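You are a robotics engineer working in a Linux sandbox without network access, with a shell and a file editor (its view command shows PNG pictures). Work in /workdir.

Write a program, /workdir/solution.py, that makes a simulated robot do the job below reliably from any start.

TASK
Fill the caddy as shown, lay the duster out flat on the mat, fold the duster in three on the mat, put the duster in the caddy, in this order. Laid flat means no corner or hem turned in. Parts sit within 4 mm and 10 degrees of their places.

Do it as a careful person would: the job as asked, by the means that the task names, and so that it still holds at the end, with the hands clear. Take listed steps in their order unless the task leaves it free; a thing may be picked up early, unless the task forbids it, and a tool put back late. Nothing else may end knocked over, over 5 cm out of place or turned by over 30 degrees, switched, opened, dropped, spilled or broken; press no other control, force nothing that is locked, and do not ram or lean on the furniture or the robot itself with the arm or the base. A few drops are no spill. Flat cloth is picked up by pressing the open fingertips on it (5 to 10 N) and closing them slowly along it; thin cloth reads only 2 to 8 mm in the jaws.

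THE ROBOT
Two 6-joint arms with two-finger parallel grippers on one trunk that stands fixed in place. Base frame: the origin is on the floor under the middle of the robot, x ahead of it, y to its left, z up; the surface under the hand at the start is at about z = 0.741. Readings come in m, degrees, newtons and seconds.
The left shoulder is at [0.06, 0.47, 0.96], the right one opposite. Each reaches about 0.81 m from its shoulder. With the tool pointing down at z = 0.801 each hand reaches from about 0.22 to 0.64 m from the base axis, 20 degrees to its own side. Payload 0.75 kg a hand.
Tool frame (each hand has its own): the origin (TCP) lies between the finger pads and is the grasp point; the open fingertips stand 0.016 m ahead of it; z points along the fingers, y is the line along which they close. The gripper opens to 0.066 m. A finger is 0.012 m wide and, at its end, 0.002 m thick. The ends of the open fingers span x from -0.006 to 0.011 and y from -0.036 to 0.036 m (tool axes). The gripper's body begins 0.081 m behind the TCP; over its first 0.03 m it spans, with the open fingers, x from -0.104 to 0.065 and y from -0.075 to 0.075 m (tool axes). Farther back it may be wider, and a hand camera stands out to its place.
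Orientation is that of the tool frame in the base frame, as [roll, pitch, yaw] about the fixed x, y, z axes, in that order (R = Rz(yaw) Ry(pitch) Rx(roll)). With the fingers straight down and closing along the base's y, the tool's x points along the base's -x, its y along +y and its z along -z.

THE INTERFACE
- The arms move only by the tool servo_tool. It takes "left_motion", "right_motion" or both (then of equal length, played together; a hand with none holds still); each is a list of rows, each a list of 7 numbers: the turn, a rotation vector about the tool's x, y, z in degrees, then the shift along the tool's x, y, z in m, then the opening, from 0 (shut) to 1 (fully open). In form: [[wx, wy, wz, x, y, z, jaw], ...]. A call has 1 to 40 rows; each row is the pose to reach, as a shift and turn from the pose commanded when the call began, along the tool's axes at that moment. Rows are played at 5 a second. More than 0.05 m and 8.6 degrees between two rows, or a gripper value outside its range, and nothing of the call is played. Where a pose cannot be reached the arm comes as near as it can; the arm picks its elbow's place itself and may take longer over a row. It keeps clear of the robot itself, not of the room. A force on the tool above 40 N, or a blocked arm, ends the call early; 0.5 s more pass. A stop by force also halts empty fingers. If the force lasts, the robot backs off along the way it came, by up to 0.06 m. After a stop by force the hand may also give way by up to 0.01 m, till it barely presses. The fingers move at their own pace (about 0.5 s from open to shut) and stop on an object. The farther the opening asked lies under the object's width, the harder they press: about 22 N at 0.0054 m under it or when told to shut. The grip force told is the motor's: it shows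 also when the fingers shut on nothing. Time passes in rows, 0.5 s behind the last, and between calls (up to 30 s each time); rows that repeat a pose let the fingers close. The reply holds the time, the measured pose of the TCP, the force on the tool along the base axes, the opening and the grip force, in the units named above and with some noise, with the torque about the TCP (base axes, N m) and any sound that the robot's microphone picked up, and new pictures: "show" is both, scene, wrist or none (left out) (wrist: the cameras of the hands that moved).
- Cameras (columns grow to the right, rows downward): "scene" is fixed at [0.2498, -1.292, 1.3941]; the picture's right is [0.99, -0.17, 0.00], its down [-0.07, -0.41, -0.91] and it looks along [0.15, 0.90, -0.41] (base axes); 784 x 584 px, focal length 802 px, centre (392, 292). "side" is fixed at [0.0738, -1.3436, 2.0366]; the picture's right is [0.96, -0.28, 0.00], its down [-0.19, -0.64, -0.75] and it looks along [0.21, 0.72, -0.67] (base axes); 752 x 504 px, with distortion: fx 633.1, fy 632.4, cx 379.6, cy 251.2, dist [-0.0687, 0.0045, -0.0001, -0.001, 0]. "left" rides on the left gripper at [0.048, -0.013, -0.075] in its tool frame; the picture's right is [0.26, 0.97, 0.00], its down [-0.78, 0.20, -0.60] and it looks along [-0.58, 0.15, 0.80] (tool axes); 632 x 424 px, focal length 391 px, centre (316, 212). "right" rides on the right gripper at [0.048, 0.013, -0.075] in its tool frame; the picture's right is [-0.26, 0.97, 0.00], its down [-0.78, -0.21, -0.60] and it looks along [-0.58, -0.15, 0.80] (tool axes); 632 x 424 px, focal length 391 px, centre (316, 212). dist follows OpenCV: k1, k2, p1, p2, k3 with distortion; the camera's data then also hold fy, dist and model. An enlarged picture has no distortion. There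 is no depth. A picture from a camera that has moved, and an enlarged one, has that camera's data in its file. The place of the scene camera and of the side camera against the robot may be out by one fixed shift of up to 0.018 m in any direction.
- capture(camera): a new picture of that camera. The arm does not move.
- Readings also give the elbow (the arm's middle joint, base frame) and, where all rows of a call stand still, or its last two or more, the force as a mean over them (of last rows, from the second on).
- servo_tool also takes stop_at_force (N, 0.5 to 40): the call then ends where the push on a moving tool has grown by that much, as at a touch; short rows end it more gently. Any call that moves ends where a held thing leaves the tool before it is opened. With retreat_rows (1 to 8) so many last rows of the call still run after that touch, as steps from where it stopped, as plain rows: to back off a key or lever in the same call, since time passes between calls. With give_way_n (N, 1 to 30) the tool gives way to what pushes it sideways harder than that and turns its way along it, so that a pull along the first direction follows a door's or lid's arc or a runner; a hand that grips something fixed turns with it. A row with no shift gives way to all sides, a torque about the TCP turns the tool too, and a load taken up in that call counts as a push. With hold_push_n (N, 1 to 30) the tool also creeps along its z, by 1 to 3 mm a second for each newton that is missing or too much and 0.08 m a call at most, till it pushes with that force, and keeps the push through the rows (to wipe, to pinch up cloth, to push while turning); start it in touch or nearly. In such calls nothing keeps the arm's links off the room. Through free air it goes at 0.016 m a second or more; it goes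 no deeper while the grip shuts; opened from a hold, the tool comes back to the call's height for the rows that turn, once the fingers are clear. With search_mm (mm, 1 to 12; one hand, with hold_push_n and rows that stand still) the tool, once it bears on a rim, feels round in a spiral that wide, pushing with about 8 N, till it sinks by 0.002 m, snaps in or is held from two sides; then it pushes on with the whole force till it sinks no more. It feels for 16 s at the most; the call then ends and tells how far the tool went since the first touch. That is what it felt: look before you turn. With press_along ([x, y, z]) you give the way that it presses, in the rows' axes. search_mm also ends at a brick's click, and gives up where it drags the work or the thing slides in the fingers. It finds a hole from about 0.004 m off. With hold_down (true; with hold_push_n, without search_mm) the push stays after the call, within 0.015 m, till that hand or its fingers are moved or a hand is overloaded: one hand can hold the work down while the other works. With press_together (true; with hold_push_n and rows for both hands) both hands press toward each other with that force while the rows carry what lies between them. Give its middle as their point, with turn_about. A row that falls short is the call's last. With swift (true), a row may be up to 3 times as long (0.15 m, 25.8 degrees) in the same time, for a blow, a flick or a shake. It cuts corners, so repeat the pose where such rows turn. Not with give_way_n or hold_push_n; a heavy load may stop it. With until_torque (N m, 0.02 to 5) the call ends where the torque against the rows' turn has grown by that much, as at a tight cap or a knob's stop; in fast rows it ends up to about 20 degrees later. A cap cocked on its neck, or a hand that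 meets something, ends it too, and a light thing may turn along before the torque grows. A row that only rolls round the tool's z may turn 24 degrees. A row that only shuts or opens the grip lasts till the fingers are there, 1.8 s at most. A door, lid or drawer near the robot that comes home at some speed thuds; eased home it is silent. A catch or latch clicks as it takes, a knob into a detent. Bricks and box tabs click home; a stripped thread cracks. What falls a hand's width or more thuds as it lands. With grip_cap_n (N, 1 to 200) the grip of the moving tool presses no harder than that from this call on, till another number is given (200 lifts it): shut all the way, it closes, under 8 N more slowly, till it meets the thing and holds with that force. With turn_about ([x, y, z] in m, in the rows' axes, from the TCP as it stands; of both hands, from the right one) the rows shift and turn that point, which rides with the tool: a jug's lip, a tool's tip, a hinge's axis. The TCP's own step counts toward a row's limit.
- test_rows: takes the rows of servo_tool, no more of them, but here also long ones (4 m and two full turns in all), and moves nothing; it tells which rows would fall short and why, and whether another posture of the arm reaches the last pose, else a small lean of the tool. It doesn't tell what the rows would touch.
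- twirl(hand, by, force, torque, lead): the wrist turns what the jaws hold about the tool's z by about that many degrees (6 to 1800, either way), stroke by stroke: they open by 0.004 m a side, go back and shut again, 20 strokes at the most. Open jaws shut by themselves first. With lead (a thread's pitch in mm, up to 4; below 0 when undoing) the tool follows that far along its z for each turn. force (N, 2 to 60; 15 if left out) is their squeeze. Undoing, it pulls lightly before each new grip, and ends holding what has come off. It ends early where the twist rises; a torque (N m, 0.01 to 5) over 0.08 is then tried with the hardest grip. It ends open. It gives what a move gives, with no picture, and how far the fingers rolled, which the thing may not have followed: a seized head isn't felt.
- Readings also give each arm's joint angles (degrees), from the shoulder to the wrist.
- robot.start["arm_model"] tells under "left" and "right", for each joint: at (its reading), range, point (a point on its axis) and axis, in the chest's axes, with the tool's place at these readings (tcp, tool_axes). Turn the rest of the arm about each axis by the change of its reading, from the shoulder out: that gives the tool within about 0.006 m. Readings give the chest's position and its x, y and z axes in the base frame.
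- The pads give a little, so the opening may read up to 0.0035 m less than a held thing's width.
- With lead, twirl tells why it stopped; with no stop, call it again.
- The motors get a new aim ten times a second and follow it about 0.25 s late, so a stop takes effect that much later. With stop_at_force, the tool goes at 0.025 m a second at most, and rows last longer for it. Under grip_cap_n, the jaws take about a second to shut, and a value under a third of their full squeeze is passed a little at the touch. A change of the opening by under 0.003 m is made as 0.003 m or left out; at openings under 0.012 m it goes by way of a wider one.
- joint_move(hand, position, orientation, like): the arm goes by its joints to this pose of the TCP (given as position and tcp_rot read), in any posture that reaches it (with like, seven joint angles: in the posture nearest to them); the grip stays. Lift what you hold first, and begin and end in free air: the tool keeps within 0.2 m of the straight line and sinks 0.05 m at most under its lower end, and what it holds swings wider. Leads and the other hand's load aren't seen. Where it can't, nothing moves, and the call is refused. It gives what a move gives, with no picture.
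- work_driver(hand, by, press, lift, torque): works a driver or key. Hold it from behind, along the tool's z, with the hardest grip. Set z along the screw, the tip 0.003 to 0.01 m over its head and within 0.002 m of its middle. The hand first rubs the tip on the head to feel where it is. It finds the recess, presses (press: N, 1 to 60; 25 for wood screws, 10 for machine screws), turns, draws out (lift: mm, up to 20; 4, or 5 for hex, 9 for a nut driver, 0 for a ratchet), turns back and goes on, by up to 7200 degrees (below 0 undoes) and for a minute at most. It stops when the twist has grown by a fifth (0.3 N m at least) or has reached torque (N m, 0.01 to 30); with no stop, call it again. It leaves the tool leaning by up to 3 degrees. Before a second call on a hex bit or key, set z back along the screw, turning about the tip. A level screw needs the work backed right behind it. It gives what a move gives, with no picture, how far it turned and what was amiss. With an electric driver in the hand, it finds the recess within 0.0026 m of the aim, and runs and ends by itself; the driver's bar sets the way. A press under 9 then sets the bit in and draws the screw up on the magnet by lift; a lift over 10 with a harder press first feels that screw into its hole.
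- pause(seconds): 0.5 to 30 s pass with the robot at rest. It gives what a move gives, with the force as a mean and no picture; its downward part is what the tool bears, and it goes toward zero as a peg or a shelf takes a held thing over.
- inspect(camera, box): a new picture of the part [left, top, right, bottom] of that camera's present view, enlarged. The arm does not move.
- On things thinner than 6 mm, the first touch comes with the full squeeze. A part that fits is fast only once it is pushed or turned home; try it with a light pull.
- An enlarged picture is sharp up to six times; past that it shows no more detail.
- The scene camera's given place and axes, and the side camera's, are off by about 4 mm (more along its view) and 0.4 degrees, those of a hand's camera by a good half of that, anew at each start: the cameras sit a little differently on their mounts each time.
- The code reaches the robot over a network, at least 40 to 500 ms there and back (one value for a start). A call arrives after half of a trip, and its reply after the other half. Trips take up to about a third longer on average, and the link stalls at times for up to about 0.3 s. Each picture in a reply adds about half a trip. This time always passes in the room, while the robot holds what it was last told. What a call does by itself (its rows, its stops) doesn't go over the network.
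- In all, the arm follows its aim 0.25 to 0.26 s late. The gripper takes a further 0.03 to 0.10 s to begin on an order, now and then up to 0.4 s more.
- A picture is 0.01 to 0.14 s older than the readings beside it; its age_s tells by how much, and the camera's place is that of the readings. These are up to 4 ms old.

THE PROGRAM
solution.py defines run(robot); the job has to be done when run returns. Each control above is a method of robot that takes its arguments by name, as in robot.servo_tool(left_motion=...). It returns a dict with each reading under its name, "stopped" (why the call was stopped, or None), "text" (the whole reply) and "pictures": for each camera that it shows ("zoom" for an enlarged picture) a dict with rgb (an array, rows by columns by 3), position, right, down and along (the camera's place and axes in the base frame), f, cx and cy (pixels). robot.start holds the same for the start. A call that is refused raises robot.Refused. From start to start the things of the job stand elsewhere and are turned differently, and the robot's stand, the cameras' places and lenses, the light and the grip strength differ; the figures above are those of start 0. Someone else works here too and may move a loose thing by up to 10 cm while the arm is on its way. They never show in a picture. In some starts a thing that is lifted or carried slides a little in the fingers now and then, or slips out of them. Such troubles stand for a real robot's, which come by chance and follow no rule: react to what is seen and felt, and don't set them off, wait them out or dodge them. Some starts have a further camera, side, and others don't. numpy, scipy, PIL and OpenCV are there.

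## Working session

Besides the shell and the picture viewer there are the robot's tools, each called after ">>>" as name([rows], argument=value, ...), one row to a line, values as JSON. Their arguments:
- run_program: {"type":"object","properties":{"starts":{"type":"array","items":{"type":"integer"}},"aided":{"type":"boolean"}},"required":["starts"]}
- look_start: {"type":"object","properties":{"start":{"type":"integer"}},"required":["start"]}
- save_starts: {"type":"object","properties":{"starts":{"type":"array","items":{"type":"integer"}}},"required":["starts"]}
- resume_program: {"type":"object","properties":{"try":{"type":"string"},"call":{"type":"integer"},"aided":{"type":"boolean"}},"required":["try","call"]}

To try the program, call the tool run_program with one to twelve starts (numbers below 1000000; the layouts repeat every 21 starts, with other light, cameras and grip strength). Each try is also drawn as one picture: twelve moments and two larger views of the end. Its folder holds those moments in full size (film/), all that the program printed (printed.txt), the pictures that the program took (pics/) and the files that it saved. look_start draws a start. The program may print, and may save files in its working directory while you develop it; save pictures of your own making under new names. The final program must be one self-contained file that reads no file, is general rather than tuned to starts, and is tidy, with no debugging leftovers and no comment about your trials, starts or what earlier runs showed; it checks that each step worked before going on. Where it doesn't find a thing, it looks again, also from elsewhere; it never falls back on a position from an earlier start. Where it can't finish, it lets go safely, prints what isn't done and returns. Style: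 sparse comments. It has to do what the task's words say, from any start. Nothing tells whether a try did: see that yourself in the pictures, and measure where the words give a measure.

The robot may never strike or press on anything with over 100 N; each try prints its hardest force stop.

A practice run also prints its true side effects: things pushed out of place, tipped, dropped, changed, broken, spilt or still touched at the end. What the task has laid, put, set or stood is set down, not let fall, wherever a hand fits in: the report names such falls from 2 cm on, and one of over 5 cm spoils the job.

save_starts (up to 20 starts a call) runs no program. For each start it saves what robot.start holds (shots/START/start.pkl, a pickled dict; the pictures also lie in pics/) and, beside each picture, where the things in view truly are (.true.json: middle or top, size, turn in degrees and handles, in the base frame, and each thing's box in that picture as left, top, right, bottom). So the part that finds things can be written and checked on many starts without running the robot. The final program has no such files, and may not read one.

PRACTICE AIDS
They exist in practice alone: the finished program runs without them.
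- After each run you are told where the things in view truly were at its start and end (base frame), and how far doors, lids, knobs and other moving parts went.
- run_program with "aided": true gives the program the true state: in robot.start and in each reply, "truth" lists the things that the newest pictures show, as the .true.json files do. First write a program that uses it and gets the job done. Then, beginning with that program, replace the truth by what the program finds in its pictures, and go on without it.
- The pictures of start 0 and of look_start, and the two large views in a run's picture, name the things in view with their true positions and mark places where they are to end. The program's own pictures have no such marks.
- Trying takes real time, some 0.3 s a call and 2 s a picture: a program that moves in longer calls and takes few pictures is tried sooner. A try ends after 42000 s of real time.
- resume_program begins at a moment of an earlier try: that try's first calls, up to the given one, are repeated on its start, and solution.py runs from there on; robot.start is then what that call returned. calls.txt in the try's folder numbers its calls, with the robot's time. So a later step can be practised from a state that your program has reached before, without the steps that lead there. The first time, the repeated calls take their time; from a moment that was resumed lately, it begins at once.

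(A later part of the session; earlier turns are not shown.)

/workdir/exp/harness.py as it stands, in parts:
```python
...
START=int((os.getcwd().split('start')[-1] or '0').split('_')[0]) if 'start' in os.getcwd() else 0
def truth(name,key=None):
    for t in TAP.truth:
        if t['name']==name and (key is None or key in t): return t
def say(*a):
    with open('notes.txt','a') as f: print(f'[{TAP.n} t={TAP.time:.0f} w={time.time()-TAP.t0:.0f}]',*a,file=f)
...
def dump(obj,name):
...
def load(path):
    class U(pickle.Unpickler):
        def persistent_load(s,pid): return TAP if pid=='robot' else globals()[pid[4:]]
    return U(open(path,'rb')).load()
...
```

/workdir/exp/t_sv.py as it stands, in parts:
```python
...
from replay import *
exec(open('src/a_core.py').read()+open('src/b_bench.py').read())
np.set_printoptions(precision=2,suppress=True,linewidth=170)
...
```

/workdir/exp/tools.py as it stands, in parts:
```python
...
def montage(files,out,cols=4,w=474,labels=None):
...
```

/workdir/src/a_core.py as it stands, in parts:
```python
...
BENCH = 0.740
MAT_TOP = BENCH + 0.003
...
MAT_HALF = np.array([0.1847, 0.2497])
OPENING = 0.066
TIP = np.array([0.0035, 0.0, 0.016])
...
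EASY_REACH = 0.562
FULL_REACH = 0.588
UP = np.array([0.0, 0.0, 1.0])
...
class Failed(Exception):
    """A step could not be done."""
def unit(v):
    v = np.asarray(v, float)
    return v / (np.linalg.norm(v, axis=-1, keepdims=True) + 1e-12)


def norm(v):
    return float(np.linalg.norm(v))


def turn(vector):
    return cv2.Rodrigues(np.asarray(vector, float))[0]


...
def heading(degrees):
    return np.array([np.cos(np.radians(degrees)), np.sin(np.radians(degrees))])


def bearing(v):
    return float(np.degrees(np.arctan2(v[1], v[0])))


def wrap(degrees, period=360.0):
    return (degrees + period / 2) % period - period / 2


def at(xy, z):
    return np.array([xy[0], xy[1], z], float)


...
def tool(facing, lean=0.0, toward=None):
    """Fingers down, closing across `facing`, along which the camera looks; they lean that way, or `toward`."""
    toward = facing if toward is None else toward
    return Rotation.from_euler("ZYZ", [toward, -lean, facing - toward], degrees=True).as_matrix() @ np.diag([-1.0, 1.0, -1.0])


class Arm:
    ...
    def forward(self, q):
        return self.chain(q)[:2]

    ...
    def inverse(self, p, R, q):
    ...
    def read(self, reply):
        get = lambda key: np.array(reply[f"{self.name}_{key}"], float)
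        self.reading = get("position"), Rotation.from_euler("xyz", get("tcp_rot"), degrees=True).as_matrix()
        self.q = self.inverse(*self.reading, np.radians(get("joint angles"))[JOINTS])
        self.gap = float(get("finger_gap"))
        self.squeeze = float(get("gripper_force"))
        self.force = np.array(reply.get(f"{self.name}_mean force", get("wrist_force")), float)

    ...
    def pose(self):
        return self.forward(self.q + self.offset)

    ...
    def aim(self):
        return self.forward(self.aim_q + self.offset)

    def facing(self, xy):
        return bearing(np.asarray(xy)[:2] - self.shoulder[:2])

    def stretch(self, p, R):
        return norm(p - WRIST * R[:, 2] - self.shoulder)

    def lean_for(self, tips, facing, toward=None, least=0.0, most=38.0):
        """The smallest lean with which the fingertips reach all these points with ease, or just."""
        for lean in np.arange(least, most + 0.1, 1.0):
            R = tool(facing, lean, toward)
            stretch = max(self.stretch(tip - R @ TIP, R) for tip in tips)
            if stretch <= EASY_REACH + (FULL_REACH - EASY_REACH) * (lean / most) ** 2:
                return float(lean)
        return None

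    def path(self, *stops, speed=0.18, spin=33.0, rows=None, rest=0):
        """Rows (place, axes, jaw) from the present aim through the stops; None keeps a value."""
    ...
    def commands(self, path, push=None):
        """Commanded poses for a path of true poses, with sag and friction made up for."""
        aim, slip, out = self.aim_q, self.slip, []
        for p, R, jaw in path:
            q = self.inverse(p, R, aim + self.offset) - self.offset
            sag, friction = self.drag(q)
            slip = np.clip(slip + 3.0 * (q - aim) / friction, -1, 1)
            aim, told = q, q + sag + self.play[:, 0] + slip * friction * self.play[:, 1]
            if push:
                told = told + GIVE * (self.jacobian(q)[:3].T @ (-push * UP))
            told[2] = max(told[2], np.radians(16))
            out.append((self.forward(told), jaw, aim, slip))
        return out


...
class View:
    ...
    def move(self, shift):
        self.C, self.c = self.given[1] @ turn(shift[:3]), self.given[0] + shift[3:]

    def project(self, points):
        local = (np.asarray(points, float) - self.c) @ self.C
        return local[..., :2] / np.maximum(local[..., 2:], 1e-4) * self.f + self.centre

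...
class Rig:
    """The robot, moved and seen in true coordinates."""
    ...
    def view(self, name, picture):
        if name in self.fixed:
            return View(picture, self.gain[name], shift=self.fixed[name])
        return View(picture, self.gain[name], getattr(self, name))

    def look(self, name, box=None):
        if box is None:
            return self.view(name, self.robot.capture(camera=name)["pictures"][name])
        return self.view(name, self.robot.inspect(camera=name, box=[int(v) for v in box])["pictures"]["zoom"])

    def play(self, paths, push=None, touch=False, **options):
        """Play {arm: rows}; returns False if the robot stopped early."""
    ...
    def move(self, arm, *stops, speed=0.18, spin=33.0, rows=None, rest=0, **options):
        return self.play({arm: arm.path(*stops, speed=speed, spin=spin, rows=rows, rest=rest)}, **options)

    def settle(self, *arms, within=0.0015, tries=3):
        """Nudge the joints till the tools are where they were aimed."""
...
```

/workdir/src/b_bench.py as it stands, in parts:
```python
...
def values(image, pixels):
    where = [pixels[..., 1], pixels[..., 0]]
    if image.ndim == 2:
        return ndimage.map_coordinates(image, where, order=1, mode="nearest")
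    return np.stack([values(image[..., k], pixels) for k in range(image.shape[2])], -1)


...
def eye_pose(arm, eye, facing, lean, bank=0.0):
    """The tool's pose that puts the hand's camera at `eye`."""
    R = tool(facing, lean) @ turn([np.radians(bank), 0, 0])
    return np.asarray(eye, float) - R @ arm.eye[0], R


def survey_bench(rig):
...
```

```bash
cd /workdir && cat src/b_bench.py; cat exp/tools.py exp/replay.py
```

```text
def blurred(rgb, sigma=1.0):
    return cv2.GaussianBlur(rgb.astype(np.float32), (0, 0), sigma)


def tidy(mask, close=0, open_=0):
    mask = mask.astype(np.uint8)
    for size, how in ((close, cv2.MORPH_CLOSE), (open_, cv2.MORPH_OPEN)):
        if size:
            mask = cv2.morphologyEx(mask, how, cv2.getStructuringElement(cv2.MORPH_ELLIPSE, (size, size)))
    return mask > 0


def largest(mask):
    labels, count = ndimage.label(mask)
    return labels == 1 + np.bincount(labels.ravel())[1:].argmax() if count else mask


def is_green(image, least=0.035):
    r, g, b = np.moveaxis(image, -1, 0)
    return (g - r > least * (g + r + 10)) & (g > 0.88 * b) & (g > 30)


def grid(centre, half, step, z):
    """Points of a level grid; rows run along x, columns along y."""
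    xs, ys = (centre[i] + np.arange(-half[i], half[i] + step / 2, step) for i in (0, 1))
    x, y = np.meshgrid(xs, ys, indexing="ij")
    return np.stack([x, y, np.full_like(x, z)], -1)


def rough_mat(views):
    """Where a rectangle of the mat's size covers most green: x, y, yaw."""
    step = 0.005
    points = grid((0.5, 0.0), (0.45, 0.7), step, MAT_TOP)
    votes = np.zeros(points.shape[:2], np.float32)
    for view in views:
        image = blurred(view.rgb, 2.0)
        green = is_green(image, 0.015)
        pale = (image[..., 0] > image[..., 1]) & (image[..., 0] > 90)
        votes += view.sample(green.astype(np.float32) - pale, points)
    best = None
    for yaw in range(-20, 21, 4):
        local = grid((0, 0), (0.33, 0.33), step, 0)[..., :2] @ planar(yaw)
        kernel = (np.abs(local) <= MAT_HALF).all(-1).astype(np.float32)
        score = cv2.filter2D(votes, -1, kernel / kernel.sum(), borderType=cv2.BORDER_CONSTANT)
        index = np.unravel_index(score.argmax(), score.shape)
        if best is None or score[index] > best[0]:
            best = score[index], np.r_[points[index][:2], yaw]
    return best[1] if best[0] > 0.3 else None


def mat_border(view):
    """Pixels where the mat meets the bare bench, and pixels just outside them."""
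    image = blurred(view.rgb)
    green = tidy(is_green(blurred(view.rgb, 1.5)), 5, 5)
    labels, count = ndimage.label(green)
    sizes = np.bincount(labels.ravel())
    green &= sizes[labels] > 0.3 * sizes[1:].max(initial=0)
    outlines = cv2.findContours(green.astype(np.uint8), cv2.RETR_EXTERNAL, cv2.CHAIN_APPROX_NONE)[0]
    if not outlines:
        return np.zeros((0, 2)), np.zeros((0, 2))
    pixels = np.vstack([outline[::5, 0] for outline in outlines])
    pixels = pixels[view.inside(pixels, 8)]
    dv, du = np.gradient(blurred(green, 4.0))
    normals = -unit(np.c_[du[pixels[:, 1], pixels[:, 0]], dv[pixels[:, 1], pixels[:, 0]]])
    steps = np.arange(-6, 6.1, 0.25)
    line = pixels[:, None] + normals[:, None] * steps[:, None]
    profile = values(image, line)
    inner, outer = profile[:, :8].mean(1), profile[:, -8:].mean(1)
    bare = (outer[:, 0] > 1.3 * inner[:, 0]) & (outer[:, 2] > 0.62 * outer[:, 0]) & (outer[:, 1] > 0.8 * outer[:, 0])
    peak = np.gradient(profile[..., 0], axis=1)[:, 6:-6].argmax(1) + 6
    edge = pixels + normals * steps[peak, None]
    return edge[bare], (edge + 3 * normals)[bare]


def values(image, pixels):
    where = [pixels[..., 1], pixels[..., 0]]
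    if image.ndim == 2:
        return ndimage.map_coordinates(image, where, order=1, mode="nearest")
    return np.stack([values(image[..., k], pixels) for k in range(image.shape[2])], -1)


class Fingertips:
    """The edges of the open fingertips in a hand's pictures; they tell how its camera sits."""

    # In the tool's axes, y from the pad outward: the finger on the camera's side, and the other.
    OUTLINES = np.array([[[13.45, 7.2, -4], [8.9, 0.05, 16], [-1.65, 0, 16], [-3.75, 0, -9]],
                         [[13.0, 7.3, -4], [8.55, 0.1, 16], [-1.8, 0.1, 16], [-7.0, 0.1, -9]]]) / 1000

    def __init__(self, arm, views):
        self.eye, self.view = arm.eye, views[0]
        near = np.sign(arm.eye[0][1])
        self.corners = (self.OUTLINES + [0, OPENING / 2, 0]) * np.array([[[1, near, 1]], [[1, -near, 1]]])
        image = blurred(np.mean([view.rgb.mean(-1) for view in views], 0), 0.8)
        shade = np.log(image + 15)
        shifts = np.stack(np.meshgrid(*[np.arange(-45, 46, 1.5)] * 2), -1).reshape(-1, 1, 1, 2)
        steps = np.arange(-6, 6.01, 0.2)
        self.pixels = []
        for start, along, out in zip(*self.edges(np.zeros(6))):
            out = out[:, None] * np.sign(((start - start.mean(0) + along / 2) * out).sum(-1))[:, None, None]
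            pixels = start[:, None] + along[:, None] * np.linspace(0.15, 0.85, 10)[:, None]
            contrast = values(shade, pixels + shifts + 3 * out) - values(shade, pixels + shifts - 3 * out)
            pixels = pixels + shifts[np.clip(contrast, -0.5, 0.5).sum((1, 2)).argmax()]
            profile = values(image, pixels[:, :, None] + out[:, :, None] * steps[:, None])
            peak = ndimage.gaussian_filter1d(profile, 4, order=1).argmax(-1)
            self.pixels.append(pixels + out * steps[peak, None])

    def edges(self, mount):
        c, C = self.eye
        local = (self.corners - c - C @ mount[3:]) @ C @ turn(mount[:3])
        uv = local[..., :2] / local[..., 2:] * self.view.f + self.view.centre
        along = np.diff(uv, axis=1)
        return uv[:, :-1], along, unit(along[..., ::-1] * [1, -1])

    def misses(self, mount):
        start, _, out = self.edges(mount)
        return ((np.array(self.pixels) - start[:, :, None]) * out[:, :, None]).sum(-1).ravel()


class Survey:
    """Fits the mat's place, the joints' offsets and the cameras' mounts to the mat's border."""

    def __init__(self, rig, mat):
        self.rig, self.mat, self.sights, self.tips = rig, np.array(mat, float), [], []

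    def add(self, view, source):
        edge, outer = mat_border(view)
        if len(edge) >= 15:
            self.sights.append((view, source, edge, outer))

    def sides(self, view, edge, outer):
        local = lambda pixels: (view.onto(pixels, MAT_TOP)[:, :2] - self.mat[:2]) @ planar(self.mat[2])
        here = local(edge)
        outward = local(outer) - here
        beyond = np.abs(here) - MAT_HALF
        cost = np.abs(beyond) + np.maximum(beyond[:, ::-1], 0) + 0.1 * (unit(outward) * np.sign(here) < 0.5)
        axis = cost.argmin(1)
        rows = np.arange(len(axis))
        keep = cost[rows, axis] < 0.08
        return axis[keep], np.sign(here[rows, axis])[keep], edge[keep]

    def solve(self, scales=(15.0, 4.0, 1.0)):
        rig = self.rig
        names = list(rig.fixed)
        start = np.r_[self.mat[:2], np.radians(self.mat[2]),
                      np.ravel([np.r_[arm.offset, arm.mount] for arm in rig.arms]),
                      np.ravel([rig.fixed[name] for name in names]), np.zeros(6 * len(self.sights))]
        spread = np.r_[1, 1, 1, np.tile(np.r_[np.radians([1.2, 0.8, 0.9, 3, 1.5, 2.5]), [0.003] * 3, 0.0015, 0.0015, 0.003], 2),
                       np.tile([0.006] * 3 + [0.012] * 3, len(names))]
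        first = len(spread)
        spread = np.r_[spread, np.full(6 * len(self.sights), np.radians(0.1))]
        prior = np.r_[start[:3], np.zeros(len(start) - 3)]

        def columns(i):
            source = self.sights[i][1]
            if source in names:
                return np.r_[0:3, 27 + 6 * names.index(source) + np.arange(6)]
            return np.r_[0:3, 3 + 12 * rig.arms.index(source) + np.arange(12), first + 6 * i + np.arange(6)]

        def misses(i, x, match=None):
            view, source = self.sights[i][:2]
            if source in names:
                view.move(x[3:])
            else:
                view.correct(source, x[3:9] + x[15:], x[9:15])
            if match is None:
                return None
            axis, sign, edge = match
            points = view.onto(edge, MAT_TOP)
            local = (points[:, :2] - x[:2]) @ planar(np.degrees(x[2]))
            return (local[np.arange(len(axis)), axis] * sign - MAT_HALF[axis]) * 390 / np.linalg.norm(points - view.c, axis=1)

        def pull(own, misses, scale):
            r = misses(x[own])
            J = np.stack([misses(x[own] + 1e-5 * e) - r for e in np.eye(len(own))], 1) / 1e-5
            weight = 0.1 / scale ** 2 / (1 + (r / scale) ** 2)
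            H[np.ix_(own, own)] += J.T @ (J * weight[:, None])
            g[own] += J.T @ (r * weight)
            self.misfit.append(np.median(np.abs(r)) if len(r) else np.inf)

        x = start
        for scale in np.repeat(scales, 4):
            H, g = np.diag(spread ** -2.0), (x - prior) / spread ** 2
            self.mat = np.r_[x[:2], np.degrees(x[2])]
            self.misfit = []
            for i, (view, _, edge, outer) in enumerate(self.sights):
                own = columns(i)
                misses(i, x[own])
                match = self.sides(view, edge, outer)
                pull(own, lambda y: misses(i, y, match), scale)
            for k, tips in enumerate(self.tips):
                pull(9 + 12 * k + np.arange(6), tips.misses, 0.6 * scale)
            x = x - np.linalg.solve(H, g)
        self.mat = np.r_[x[:2], np.degrees(x[2])]
        for k, arm in enumerate(rig.arms):
            arm.offset, arm.mount = x[3 + 12 * k:9 + 12 * k], x[9 + 12 * k:15 + 12 * k]
        for k, name in enumerate(names):
            rig.fixed[name] = x[27 + 6 * k:33 + 6 * k]


def eye_pose(arm, eye, facing, lean, bank=0.0):
    """The tool's pose that puts the hand's camera at `eye`."""
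    R = tool(facing, lean) @ turn([np.radians(bank), 0, 0])
    return np.asarray(eye, float) - R @ arm.eye[0], R


def survey_bench(rig):
    pictures = rig.robot.start["pictures"]
    views = {name: rig.view(name, picture) for name, picture in pictures.items()}
    mat = rough_mat(views.values())
    if mat is None:
        raise Failed("the mat was not found")
    survey = Survey(rig, mat)
    for name, view in views.items():
        survey.add(view, name if name in rig.fixed else getattr(rig, name))
    # Camera's place from the mat's near edge and from its middle line, height, facing, lean.
    stations = [(0.04, 0.19, 0.40, 0, -18), (0.20, 0.33, 0.33, -65, -14), (0.00, 0.16, 0.24, -45, 2),
                (0.13, 0.15, 0.20, 75, -5), (0.12, 0.30, 0.20, -5, 8), (-0.01, 0.34, 0.30, -30, -10)]
    seen = {arm: [] for arm in rig.arms}
    for dx, dy, height, facing, lean in stations:
        paths = {}
        for arm in rig.arms:
            eye = np.array([mat[0] - MAT_HALF[0] + dx, mat[1] + arm.side * dy, BENCH + height + 0.04])
            p, R = eye_pose(arm, eye, arm.side * facing, lean)
            while arm.stretch(p, R) > 0.55:
                p[:2] += 0.01 * unit(arm.shoulder[:2] - p[:2])
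            paths[arm] = arm.path((p, R), rest=1)
        rig.play(paths)
        for arm in rig.arms:
            seen[arm].append(rig.look(arm.name))
            survey.add(seen[arm][-1], arm)
    survey.tips = [Fingertips(arm, seen[arm]) for arm in rig.arms]
    survey.solve()
    return survey


import numpy as np, cv2, pickle, json, glob, os
from scipy.spatial.transform import Rotation as Rot
np.set_printoptions(precision=4, suppress=True, linewidth=170)
def loadpic(path):
    p=json.load(open(path[:-4]+'.json'))
    for k in('position','right','down','along'): p[k]=np.array(p[k])
    p['rgb']=cv2.imread(path)[:,:,::-1].copy()
    return p
def montage(files,out,cols=4,w=474,labels=None):
    ims=[]
    for i,f in enumerate(files):
        im=cv2.imread(f) if isinstance(f,str) else f
        h=int(w*0.72)
        s=min(w/im.shape[1],h/im.shape[0])
        im=cv2.resize(im,None,fx=s,fy=s,interpolation=cv2.INTER_AREA)
        c=np.zeros((h,w,3),np.uint8); c[:im.shape[0],:im.shape[1]]=im[:h,:w]
        t=labels[i] if labels else (os.path.basename(f)[:-4] if isinstance(f,str) else str(i))
        cv2.putText(c,str(t),(5,20),0,0.6,(0,0,255),2); ims.append(c)
    while len(ims)%cols: ims.append(np.zeros_like(ims[0]))
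    cv2.imwrite(out,np.vstack([np.hstack(ims[k:k+cols]) for k in range(0,len(ims),cols)]),[cv2.IMWRITE_JPEG_QUALITY,88] if out.endswith('jpg') else [])
if __name__=='__main__':
    import sys
    montage(sys.argv[4:],sys.argv[1],int(sys.argv[2]),int(sys.argv[3]))
"""Replay a logged run to the program offline (no motion checks)."""
import pickle,glob,json,cv2,numpy as np,os
class Replay:
    class Refused(Exception): pass
    def __init__(s,d):
        s.d=d; s.log=pickle.load(open(d+'/log.pkl','rb')); s.i=0
        s.files={}
        for f in sorted(glob.glob(d+'/pics/*.png')): s.files.setdefault(f.split('_')[-1][:-4],[]).append(f)
        s.where={}; k={c:0 for c in s.files}
        for i,(n,kw,r) in enumerate(s.log):
            for c in r['pictures']:
                if c in k and k[c]<len(s.files[c]): s.where[i,c]=s.files[c][k[c]]; k[c]+=1
        s.start=s.get(0)
    def get(s,i):
        r=dict(s.log[i][2]); r['pictures']={c:dict(p,rgb=cv2.imread(s.where[i,c])[:,:,::-1].copy()) for c,p in r['pictures'].items()}
        return r
    def __getattr__(s,name):
        if name.startswith('_'): raise AttributeError(name)
        def call(**kw):
            s.i+=1
            assert s.log[s.i][0]==name,(s.i,s.log[s.i][0],name)
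            return s.get(s.i)
        return call
```

```bash
cd /workdir && ls runs/ && ls runs/009_start2 runs/009_start2/pics | head -80 && cat shots/0/pics/000_scene.true.json | python3 -c "
import json,sys
d=json.load(sys.stdin)
for t in (d if isinstance(d,list) else d.get('things',d)): print(t)
"
```

```text
003_start1
004_start1
004_start10
005_start1
006_start2
006_start6
007_start1
007_start10
007_start12
007_start13
007_start3
007_start9
008_start0
008_start1
008_start2
008_start4
009_start1
009_start2
009_start3
009_start6
runs/009_start2:
calls.txt
ck_flat_58.pkl
ck_folded_82.pkl
film
film.png
log.pkl
notes.txt
pics
printed.txt
solution.py

runs/009_start2/pics:
000_left.json
000_left.png
000_right.json
000_right.png
000_scene.json
000_scene.png
000_side.json
000_side.png
002_left.json
002_left.png
003_right.json
003_right.png
006_left.json
006_left.png
007_right.json
007_right.png
009_left.json
009_left.png
010_right.json
010_right.png
013_left.json
013_left.png
014_right.json
014_right.png
016_left.json
016_left.png
017_right.json
017_right.png
020_left.json
020_left.png
021_right.json
021_right.png
022_zoom.json
022_zoom.png
037_right.json
037_right.png
047_right.json
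047_right.png
061_right.json
061_right.png
071_right.json
071_right.png
084_zoom.json
084_zoom.png
089_right.json
089_right.png
097_zoom.json
097_zoom.png
102_right.json
102_right.png
111_right.json
111_right.png
113_zoom.json
113_zoom.png
114_scene.json
114_scene.png
117_scene.json
117_scene.png
119_scene.json
119_scene.png
123_right.json
123_right.png
124_scene.json
124_scene.png
{'name': 'caddy', 'centre': [0.471, -0.412, 0.755], 'size': [0.204, 0.326, 0.03], 'yaw': -93.0, 'tilt': 0, 'foot_top_z': [0.74, 0.77], 'box': [320, 380, 585, 502]}
{'name': 'beeswax tin', 'centre': [0.324, 0.375, 0.757], 'size': [0.046, 0.046, 0.034], 'yaw': -14.0, 'tilt': 0, 'foot_top_z': [0.74, 0.774], 'box': [287, 227, 309, 247]}
{'name': 'cork rubbing block', 'centre': [0.424, 0.381, 0.758], 'size': [0.044, 0.024, 0.036], 'yaw': 55.0, 'tilt': 0, 'foot_top_z': [0.74, 0.776], 'box': [333, 222, 352, 244]}
{'name': 'pale filler stick', 'centre': [0.43, 0.326, 0.765], 'size': [0.016, 0.016, 0.05], 'yaw': -123.0, 'tilt': 0, 'foot_top_z': [0.74, 0.79], 'box': [344, 227, 352, 250]}
{'name': 'dark filler stick', 'centre': [0.293, 0.109, 0.765], 'size': [0.016, 0.016, 0.05], 'yaw': 13.0, 'tilt': 0, 'foot_top_z': [0.74, 0.79], 'box': [285, 270, 295, 297]}
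{'name': 'small oil bottle', 'centre': [0.322, 0.284, 0.781], 'size': [0.03, 0.03, 0.083], 'yaw': -58.0, 'tilt': 0, 'foot_top_z': [0.74, 0.823], 'box': [291, 221, 307, 262]}
{'name': 'duster', 'centre': [0.59, 0.303, 0.742], 'corners': [[0.44, 0.173, 0.744], [0.722, 0.158, 0.741], [0.733, 0.436, 0.743], [0.45, 0.453, 0.74]], 'top_z': 0.756, 'own_corners': [[0.45, 0.453, 0.74], [0.44, 0.173, 0.744], [0.722, 0.158, 0.741], [0.733, 0.436, 0.743]], 'lies_open': 1.0, 'box': [352, 222, 499, 275]}
{'name': 'mat', 'top': [0.49, -0.035, 0.743], 'size': [0.49, 0.36], 'yaw': -90.0}
{'name': 'caddy', 'top': [0.469, -0.444, 0.746], 'size': [0.126, 0.312], 'yaw': -93.0}
```

View /workdir/start0/pics/000_side.png

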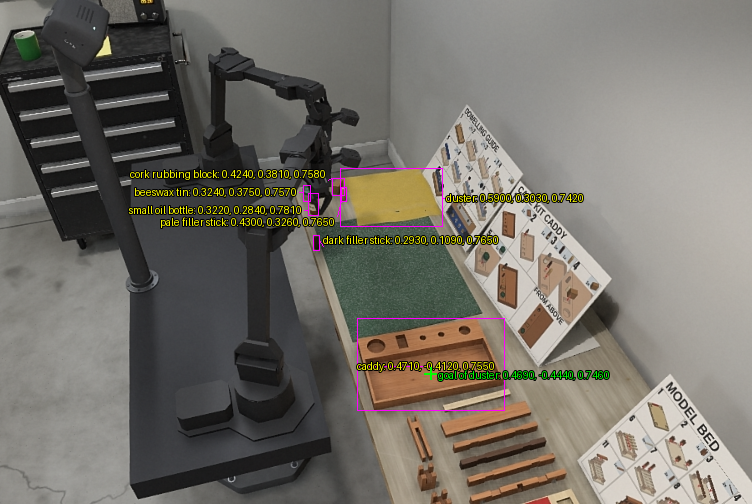

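```bash
cd /workdir && ls runs/008_start2/pics/*.png | xargs -n1 basename | tr '\n' ' '; grep -E "duster|shut" runs/008_start2/notes.txt runs/008_start2/printed.txt | cut -c1-220 | head -20; grep -E "duster" runs/009_start2/notes.txt | cut -c1-200 | head -5
```

```text
000_left.png 000_right.png 000_scene.png 000_side.png 002_left.png 003_right.png 006_left.png 007_right.png 009_left.png 010_right.png 013_left.png 014_right.png 016_left.png 017_right.png 020_left.png 021_right.png 022_zoom.png 035_left.png 036_right.png 037_zoom.png 046_zoom.png 049_zoom.png 053_left.png 054_right.png 056_zoom.png runs/008_start2/notes.txt:[19 t=20 w=66] start duster [[0.413, 0.481, 0.741], [0.462, 0.26, 0.746], [0.633, 0.311, 0.742], [0.626, 0.48, 0.742]] 0.51 0.786
runs/008_start2/notes.txt:[24 t=35 w=150] shut left p [0.4803 0.2818 0.7584] err [-0.1 -0.8  0.4] [-0.1  0.  -0.1] F [-1.7  0.4 19.6] gap 0.003 9.1
runs/008_start2/notes.txt:[31 t=43 w=207] dragged duster [[0.281, 0.16, 0.747], [0.344, -0.098, 0.744], [0.53, 0.009, 0.744], [0.554, 0.19, 0.746]] 0.77 0.78
runs/008_start2/notes.txt:[36 t=57 w=306] shut left p [0.3006 0.1386 0.7612] err [ 0.2 -1.4  1.2] [-0.2 -0.6  0.4] F [ 0.5 -2.  21. ] gap 0.0071 12.0
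runs/008_start2/notes.txt:[36 t=57 w=306] shut right p [ 0.3501 -0.0716  0.7603] err [-2.3  1.7  0.3] [ 0.1  0.1 -0.1] F [-3.4 -1.3 19.4] gap 0.0016 26.1
runs/008_start2/notes.txt:[38 t=60 w=344] hung duster [[0.493, 0.102, 1.029], [0.495, -0.114, 1.024], [0.535, -0.143, 0.795], [0.493, 0.121, 0.787]] 0.16 1.048
runs/008_start2/notes.txt:[40 t=65 w=381] laid duster [[0.288, 0.108, 0.743], [0.285, -0.11, 0.746], [0.471, -0.142, 0.745], [0.493, 0.128, 0.746]] 0.74 0.771
runs/008_start2/notes.txt:[46 t=70 w=399] spread duster [[0.283, 0.119, 0.744], [0.284, -0.123, 0.744], [0.471, -0.142, 0.745], [0.493, 0.128, 0.745]] 0.75 0.771
[19 t=21 w=48] start duster [[0.413, 0.481, 0.741], [0.462, 0.26, 0.746], [0.633, 0.311, 0.742], [0.626, 0.48, 0.742]] 0.51 0.786
[31 t=42 w=137] dragged duster [[0.286, 0.156, 0.748], [0.363, -0.1, 0.744], [0.534, 0.059, 0.744], [0.553, 0.211, 0.746]] 0.77 0.767
[39 t=57 w=195] slid duster [[0.276, 0.145, 0.745], [0.361, -0.102, 0.744], [0.537, -0.015, 0.744], [0.551, 0.127, 0.745]] 0.66 0.772
[50 t=73 w=254] slid duster [[0.287, 0.136, 0.747], [0.289, -0.135, 0.745], [0.506, -0.021, 0.744], [0.564, 0.14, 0.745]] 0.8 0.779
[58 t=86 w=311] slid duster [[0.288, 0.137, 0.745], [0.291, -0.134, 0.745], [0.521, -0.057, 0.744], [0.562, 0.095, 0.744]] 0.75 0.769
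```

```bash
cd /workdir && R=runs/008_start2/pics; python3 exp/tools.py v/a.jpg 3 600 $R/022_zoom.png $R/035_left.png $R/036_right.png $R/046_zoom.png $R/053_left.png $R/054_right.png
```

```text
(no output)
```

View /workdir/v/a.jpg

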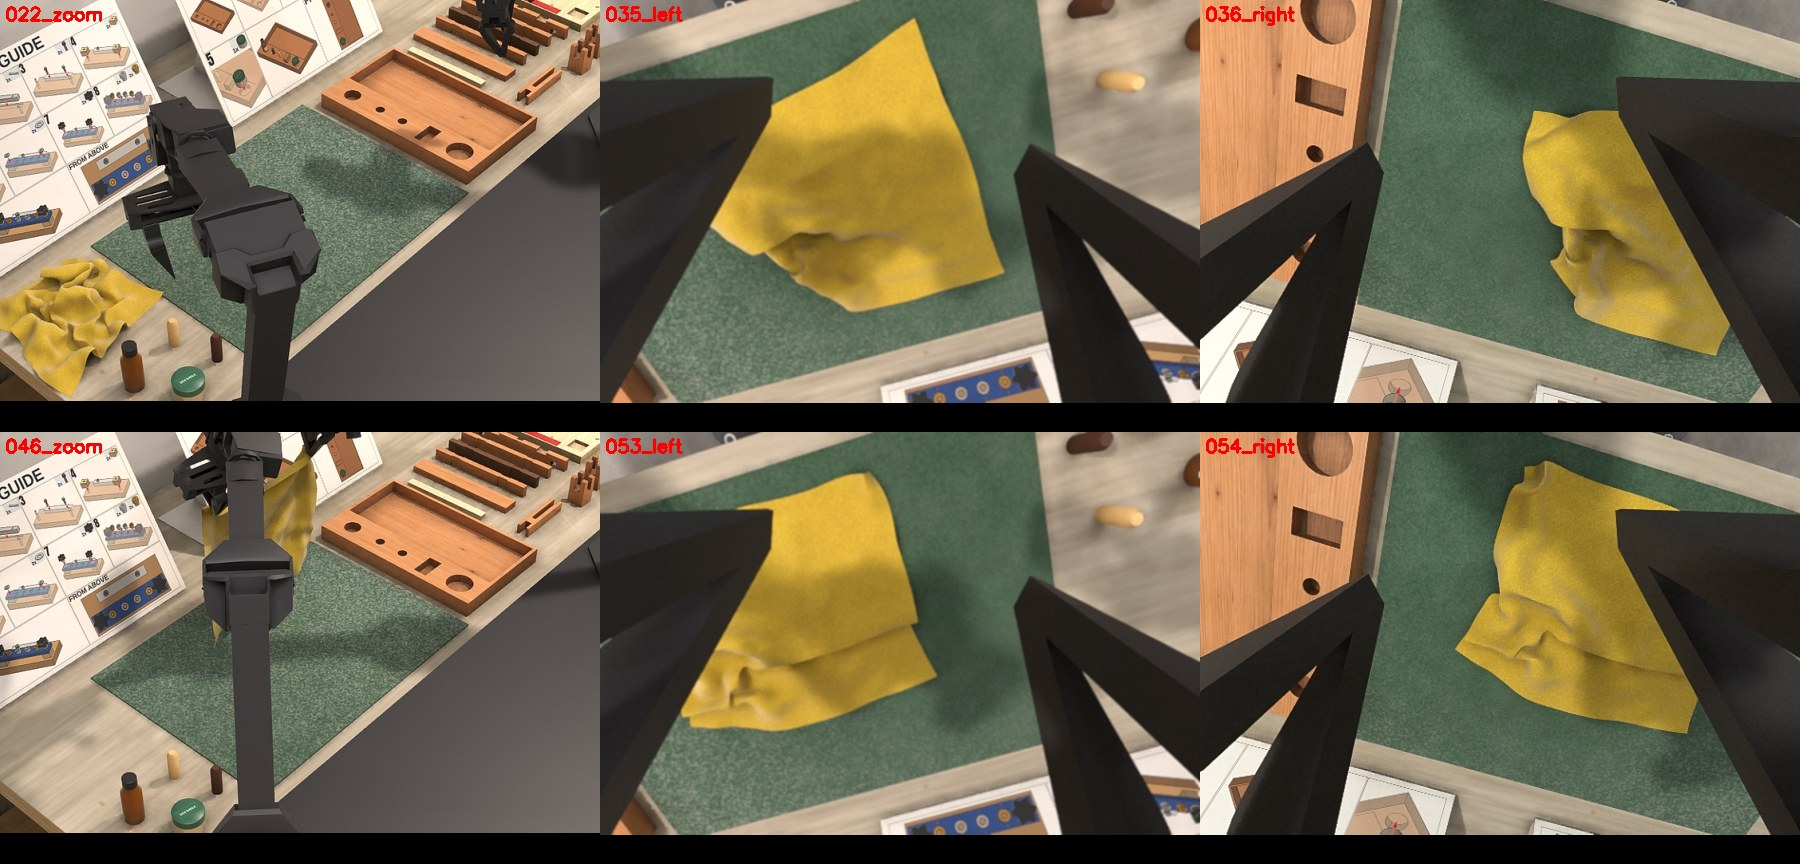

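```bash
cd /workdir && R=runs/008_start2/pics; python3 - <<'E'
import cv2,numpy as np,json
R='runs/008_start2/pics/'
a=cv2.imread(R+'022_zoom.png'); print(a.shape)
h,w=a.shape[:2]
c=cv2.resize(a[int(h*.62):,:int(w*.32)],None,fx=3.2,fy=3.2,interpolation=cv2.INTER_CUBIC)
b=cv2.imread(R+'054_right.png')[120:340,240:560]; b=cv2.resize(b,None,fx=2.6,fy=2.6,interpolation=cv2.INTER_CUBIC)
import sys; sys.path.insert(0,'exp'); from tools import montage
montage([c,b],'v/a.jpg',2,850)
E
```

```text
(503, 752, 3)
```

View /workdir/v/a.jpg

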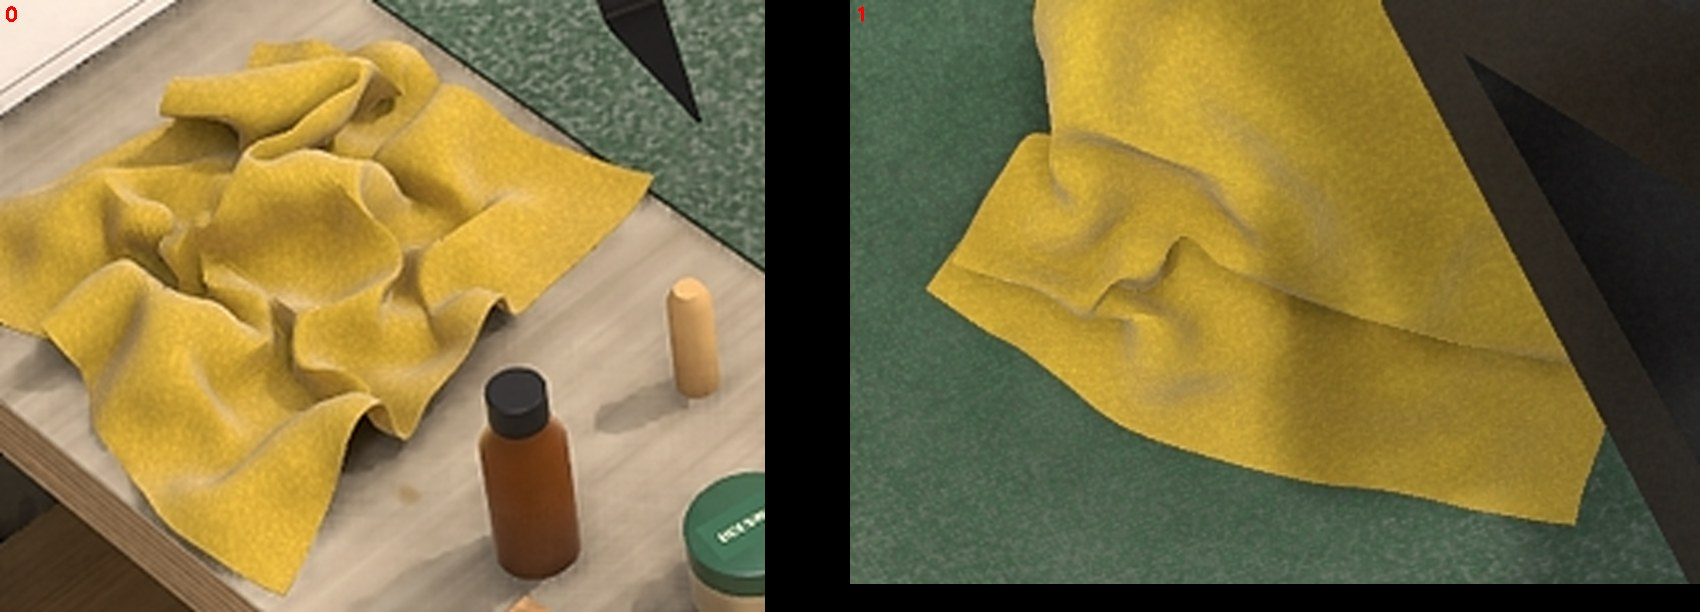

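```bash
cd /workdir && python3 - <<'E'
s=open('src/a_core.py').read()
s=s.replace('''            if stretch <= EASY_REACH + (FULL_REACH - EASY_REACH) * (lean / most) ** 2:
                return float(lean)
        return None
''','''            if stretch <= EASY_REACH + (FULL_REACH - EASY_REACH) * min(lean / 38, 1) ** 2:
                return float(lean)
        return None
''')
s=s.replace('''            q = self.inverse(p, R, aim + self.offset) - self.offset
            sag''','''            q = self.inverse(p, R, aim + self.offset) - self.offset
            if norm(self.forward(q + self.offset)[0] - p) > 0.004 or np.abs(q - aim).max() > 1.0:
                raise Failed(f"the {self.name} hand cannot reach {p.round(2)}")
            sag''')
open('src/a_core.py','w').write(s)
E
cat > exp/cloth1.py <<'E'
SIDE=0.28
def duster(t=''):
    d=truth('duster')
    if d: say(t,'duster',d['own_corners'],d['lies_open'],d['top_z'])
    return d
ZOOM=[None]
def snap(rig,t=''):
    rig.look('side' if 'side' in rig.fixed else 'scene',ZOOM[0]); return duster(t)
def set_zoom(rig,mat):
    n='side' if 'side' in rig.fixed else 'scene'; v=rig.view(n,rig.robot.start['pictures'][n]) if n in rig.robot.start.get('pictures',{}) else rig.look(n)
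    uv=v.project([at(mat[:2]+[sx*0.22,sy],z) for sx in(-1,1) for sy in(-0.45,0.3) for z in(0.74,0.85)])
    lo,hi=np.maximum(uv.min(0),0),np.minimum(uv.max(0),np.array(v.rgb.shape[1::-1])-1); ZOOM[0]=np.r_[lo,hi]
def held(tip,R,jaw=None):
    return tip+0.0053*abs(R[2,0])*UP-R@TIP,R,jaw
def lean(arm,tips,f,toward=None,most=38):
    l=arm.lean_for(tips,f,toward,most=most)
    if l is None: raise Failed(f'out of reach {arm.name} {tips[0]}')
    return l
def best_facing(arm,xy,want,z=MAT_TOP,period=180):
    r=arm.facing(xy); want=r+wrap(want-r,period); best=None
    for t in np.linspace(0,1,7):
        f=want+t*(r-want); l=arm.lean_for([at(xy,z),at(xy,z+0.04)],f)
        if l is not None and (best is None or l+0.3*abs(f-want)<best[0]): best=l+0.3*abs(f-want),f
    if best is None: raise Failed(f'out of reach {arm.name} {xy}')
    return best[1]
def press(rig,spots,width,force=11,z=MAT_TOP+0.002,over=0.045):
    j=width/OPENING; P={a:held(at(xy,z),tool(f,lean(a,[at(xy,z),at(xy,z+over)],f))) for a,(xy,f) in spots.items()}
    rig.play({a:a.path((p+over*UP,R,j)) for a,(p,R,_) in P.items()})
    rig.play({a:a.path((p+0.015*UP,),speed=0.08) for a,(p,R,_) in P.items()}); rig.settle(*P,within=0.003,tries=2)
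    push={a:force for a in P}
    for _ in range(3):
        rig.play({a:a.path((p,),speed=0.05) for a,(p,R,_) in P.items()},push=push)
        miss={a:force+4-a.force[2] for a in P}
        say('press',[(a.name,round(push[a],1),a.force.round(1),((a.pose[0]-a.aim[0])*1e3).round(1),round(np.degrees(np.arccos(-a.aim[1][2,2])))) for a in P])
        if max(map(abs,miss.values()))<3: break
        for a in P: push[a]+=miss[a]
    return push
def pinch(rig,spots,width=0.03,rows=4,**kw):
    push=press(rig,spots,width,**kw); j=width/OPENING
    for k in range(2):
        if rig.play({a:[a.aim+(j*(1-k/rows),) for k in range(1,rows+1)] if k==0 else [a.aim+(0.0,)] for a in spots},push=push): break
    say('shut',[(a.name,a.gap,a.squeeze) for a in spots])
def tip_of(a): p,R=a.aim; return p+R@TIP-0.0053*abs(R[2,0])*UP
def track(points,step=0.022,n=None):
    P=np.array(points,float); s=np.r_[0,np.cumsum(np.linalg.norm(np.diff(P,axis=0),axis=1))]
    n=n or max(1,int(np.ceil(s[-1]/step))); t=np.linspace(0,s[-1],n+1)[1:]
    return np.stack([np.interp(t,s,P[:,k]) for k in range(3)],1)
def posture(R):
    tilt=np.cross(-UP,R[:,2]); l=np.degrees(np.arcsin(min(1,norm(tilt))))
    return bearing(-(turn(-unit(tilt)*np.radians(l))@R)[:2,0]), l*unit(R[:2,2])
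def carry(rig,ways,facing={},step=0.022,level=False,**kw):
    W={a:[tip_of(a)]+[np.array(p,float) for p in w] for a,w in ways.items()}; m=len(next(iter(W.values())))
    T={a:[] for a in W}
    for i in range(m-1):
        n=max(len(track(w[i:i+2],step)) for w in W.values())
        for a,w in W.items(): T[a]+=list(track(w[i:i+2],n=n))
    paths={}
    for a,t in T.items():
        k=np.arange(len(t)); f0,v0=posture(a.aim[1]); u=(k+1)/len(t)
        F=f0+wrap(facing.get(a,f0)-f0)*u
        v1=lean(a,[t[-1],t[-1]+0.04*UP],F[-1])*heading(F[-1]) if level else v0
        V=v0+(v1-v0)*u[:,None]; need=[]
        for p,f,v in zip(t,F,V):
            for l in range(0,80,1):
                w=v+l*heading(a.facing(p)); R=tool(f,norm(w),bearing(w))
                if a.stretch(p-R@TIP,R)<=EASY_REACH+(FULL_REACH-EASY_REACH)*min(norm(w)/38,1)**2: break
            else: raise Failed(f'carry out of reach {p}')
            need.append(l)
        need=(np.array(need)[None]-4.0*np.abs(k[:,None]-k[None])).max(1)
        rows=[]
        for p,f,v,l in zip(t,F,V,need):
            w=v+l*heading(a.facing(p)); rows.append(held(p,tool(f,norm(w),bearing(w)),a.jaw))
        paths[a]=rows
    ok=rig.play(paths,**kw); say('carried',ok,[(a.name,a.gap,a.force.round(0),((a.pose[0]-a.aim[0])*1e3).round(0)) for a in ways]); return ok
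def release(rig,arms,width=0.03,up=0.06,push=None,out={}):
    if push: rig.play({a:a.path((None,)) for a in arms},push={a:push for a in arms})
    rig.play({a:a.path((a.aim[0]+at(out.get(a,[0,0]),0),None,width/OPENING),rows=3) for a in arms},touch=True,push={a:push for a in arms})
    lift(rig,arms,up)
def lift(rig,arms,up=0.07):
    rig.play({a:a.path((a.aim[0]+up*UP-0.04*at(a.aim[1][:2,2],0),),speed=0.12) for a in arms})
def overview(rig,c,arms=None):
    P={}
    for a in rig.arms:
        u=unit(np.array(c)-a.shoulder[:2]); eye=np.r_[np.array(c)-0.24*u,BENCH+0.46]
        while True:
            tilt=np.degrees(np.arctan2(norm(c-eye[:2]),0.46))
            p,R=eye_pose(a,eye,bearing(u)-a.side*14,tilt-33)
            if a.stretch(p,R)<0.55: break
            eye[:2]-=0.01*u
        P[a]=a.path((p,R,1.0),speed=0.22)
    rig.play(P)
    return [rig.look(a.name) for a in arms or rig.arms]
E
cat > exp/e7.py <<'E'
def main(robot):
    V={1:'A',2:'B',3:'C',6:'D',22:'E',4:'F'}[START]
    rig=Rig(robot); sv=survey_bench(rig); L,Rr=rig.arms; m=sv.mat; set_zoom(rig,m)
    shift=m[:2]-np.array(truth('mat')['top'][:2]); Z=MAT_TOP+0.002
    def corners(t):
        overview(rig,mid,[Rr]); return np.array(duster(t)['own_corners'])[:,:2]+shift
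    x0=m[0]-MAT_HALF[0]+0.015; yc=np.clip(0,m[1]-0.09,m[1]+0.09); mid=np.array([x0+0.14,yc])
    T=mid+0.14*np.array([[-1,1],[-1,-1],[1,-1],[1,1]]); w=0.028
    inw=lambda P,k:unit(unit(P[k-1]-P[k])+unit(P[(k+1)%4]-P[k]))
    C=np.array(snap(rig,'start')['own_corners'])[:,:2]+shift; k=2 if V=='D' else 1; g=C[k]+0.025*inw(C,k)
    rig.move(Rr,([0.3,-0.35,1.0],tool(0)))
    pinch(rig,{L:(g,best_facing(L,g,-45))},w,z=BENCH+0.002)
    goal=np.array([x0+0.09,max(yc-0.10,-0.08)]) if V!='D' else np.array([x0+0.12,-0.08])
    carry(rig,{L:[at(g,0.765),at(goal,0.765),at(goal,Z)]},{L:-55},step=0.03,level=True)
    release(rig,[L],w,push=5); C=corners('dragged')
    def take(pair,want=None):
        G={a:C[k]+0.025*inw(C,k) for a,k in zip(rig.arms,pair)}
        pinch(rig,{a:(G[a],best_facing(a,G[a],bearing(inw(C,k)) if want is None else want)) for a,k in zip(rig.arms,pair)},w)
        return G
    def pull(pair,want=None,extra=0.0):
        G=take(pair,want); E={a:T[k]+(0.025-extra)*inw(T,k) for a,k in zip(rig.arms,pair)}
        F={a:best_facing(a,E[a],posture(a.aim[1])[0],period=360) for a in rig.arms}
        carry(rig,{a:[at(G[a],Z+0.025),at(E[a],Z+0.02)] for a in rig.arms},F,step=0.015,level=True)
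        carry(rig,{a:[at(E[a],Z)] for a in rig.arms},step=0.01,level=True)
        release(rig,rig.arms,w,push=5,out={a:-0.008*inw(T,k) for a,k in zip(rig.arms,pair)})
    def hang(pair,away=False,shake=False):
        G=take(pair); half=0.14-0.018-0.008; y={L:yc+half,Rr:yc-half}; xa,xb=(x0+0.31,x0+0.018) if not away else (x0-0.01,x0+0.262)
        c=(G[L]+G[Rr])/2; F={a:-a.side*45 if not away else -a.side*10 for a in rig.arms}
        carry(rig,{a:[at(G[a],Z+0.03),at([0.5*(c[0]+xa),y[a]],0.95),at([xa,y[a]],Z+0.30)] for a in rig.arms},F,step=0.03); snap(rig,'hung')
        if shake:
            rig.play({a:[(a.aim[0]+[-0.06*(i%2),0,0.05*(i%2)],a.aim[1],0.0) for i in(1,1,0,0,1,1,0,0,0,0)] for a in rig.arms},touch=True); snap(rig,'shaken')
        carry(rig,{a:[at([xa+0.1*(xb-xa),y[a]],Z+0.255),at([xa+0.9*(xb-xa),y[a]],Z+0.025),at([xb,y[a]],Z+0.002)] for a in rig.arms},step=0.022,level=True)
        release(rig,rig.arms,w,push=5,out={a:[0,a.side*0.008] for a in rig.arms})
    if V=='A':
        pull((0,2)); C=corners('p1'); pull((3,1)); C=corners('p2')
    if V=='B':
        pull((3,2),0,-0.008); C=corners('p1'); pull((0,1),None,-0.004); C=corners('p2')
    if V=='C':
        hang((0,1),shake=True); C=corners('h1'); pull((3,2),0,-0.008); C=corners('p2')
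    if V=='D':
        hang((1,2)); C=corners('h1')
    if V=='E':
        hang((3,2),away=True); C=corners('h1')
    if V=='F':
        hang((0,1)); C=corners('h1')
    dump((rig,sv),'flat'); overview(rig,mid,[L])
E
cat src/a_core.py src/b_bench.py exp/harness.py exp/cloth1.py exp/e7.py > solution.py; python3 -c "import ast;ast.parse(open('solution.py').read())"; grep -h -E "duster" runs/008_start4/notes.txt | cut -c1-200|head -3
```

```text
[19 t=24 w=70] start duster [[0.43, 0.59, 0.741], [0.438, 0.312, 0.744], [0.721, 0.32, 0.741], [0.71, 0.599, 0.741]] 1.0 0.744
[31 t=50 w=229] dragged duster [[0.312, 0.154, 0.744], [0.394, -0.091, 0.744], [0.659, -0.033, 0.744], [0.576, 0.234, 0.744]] 1.0 0.758
[38 t=65 w=320] hung duster [[0.315, 0.141, 0.744], [0.391, -0.103, 0.746], [0.657, -0.033, 0.744], [0.574, 0.235, 0.744]] 1.0 0.75
```

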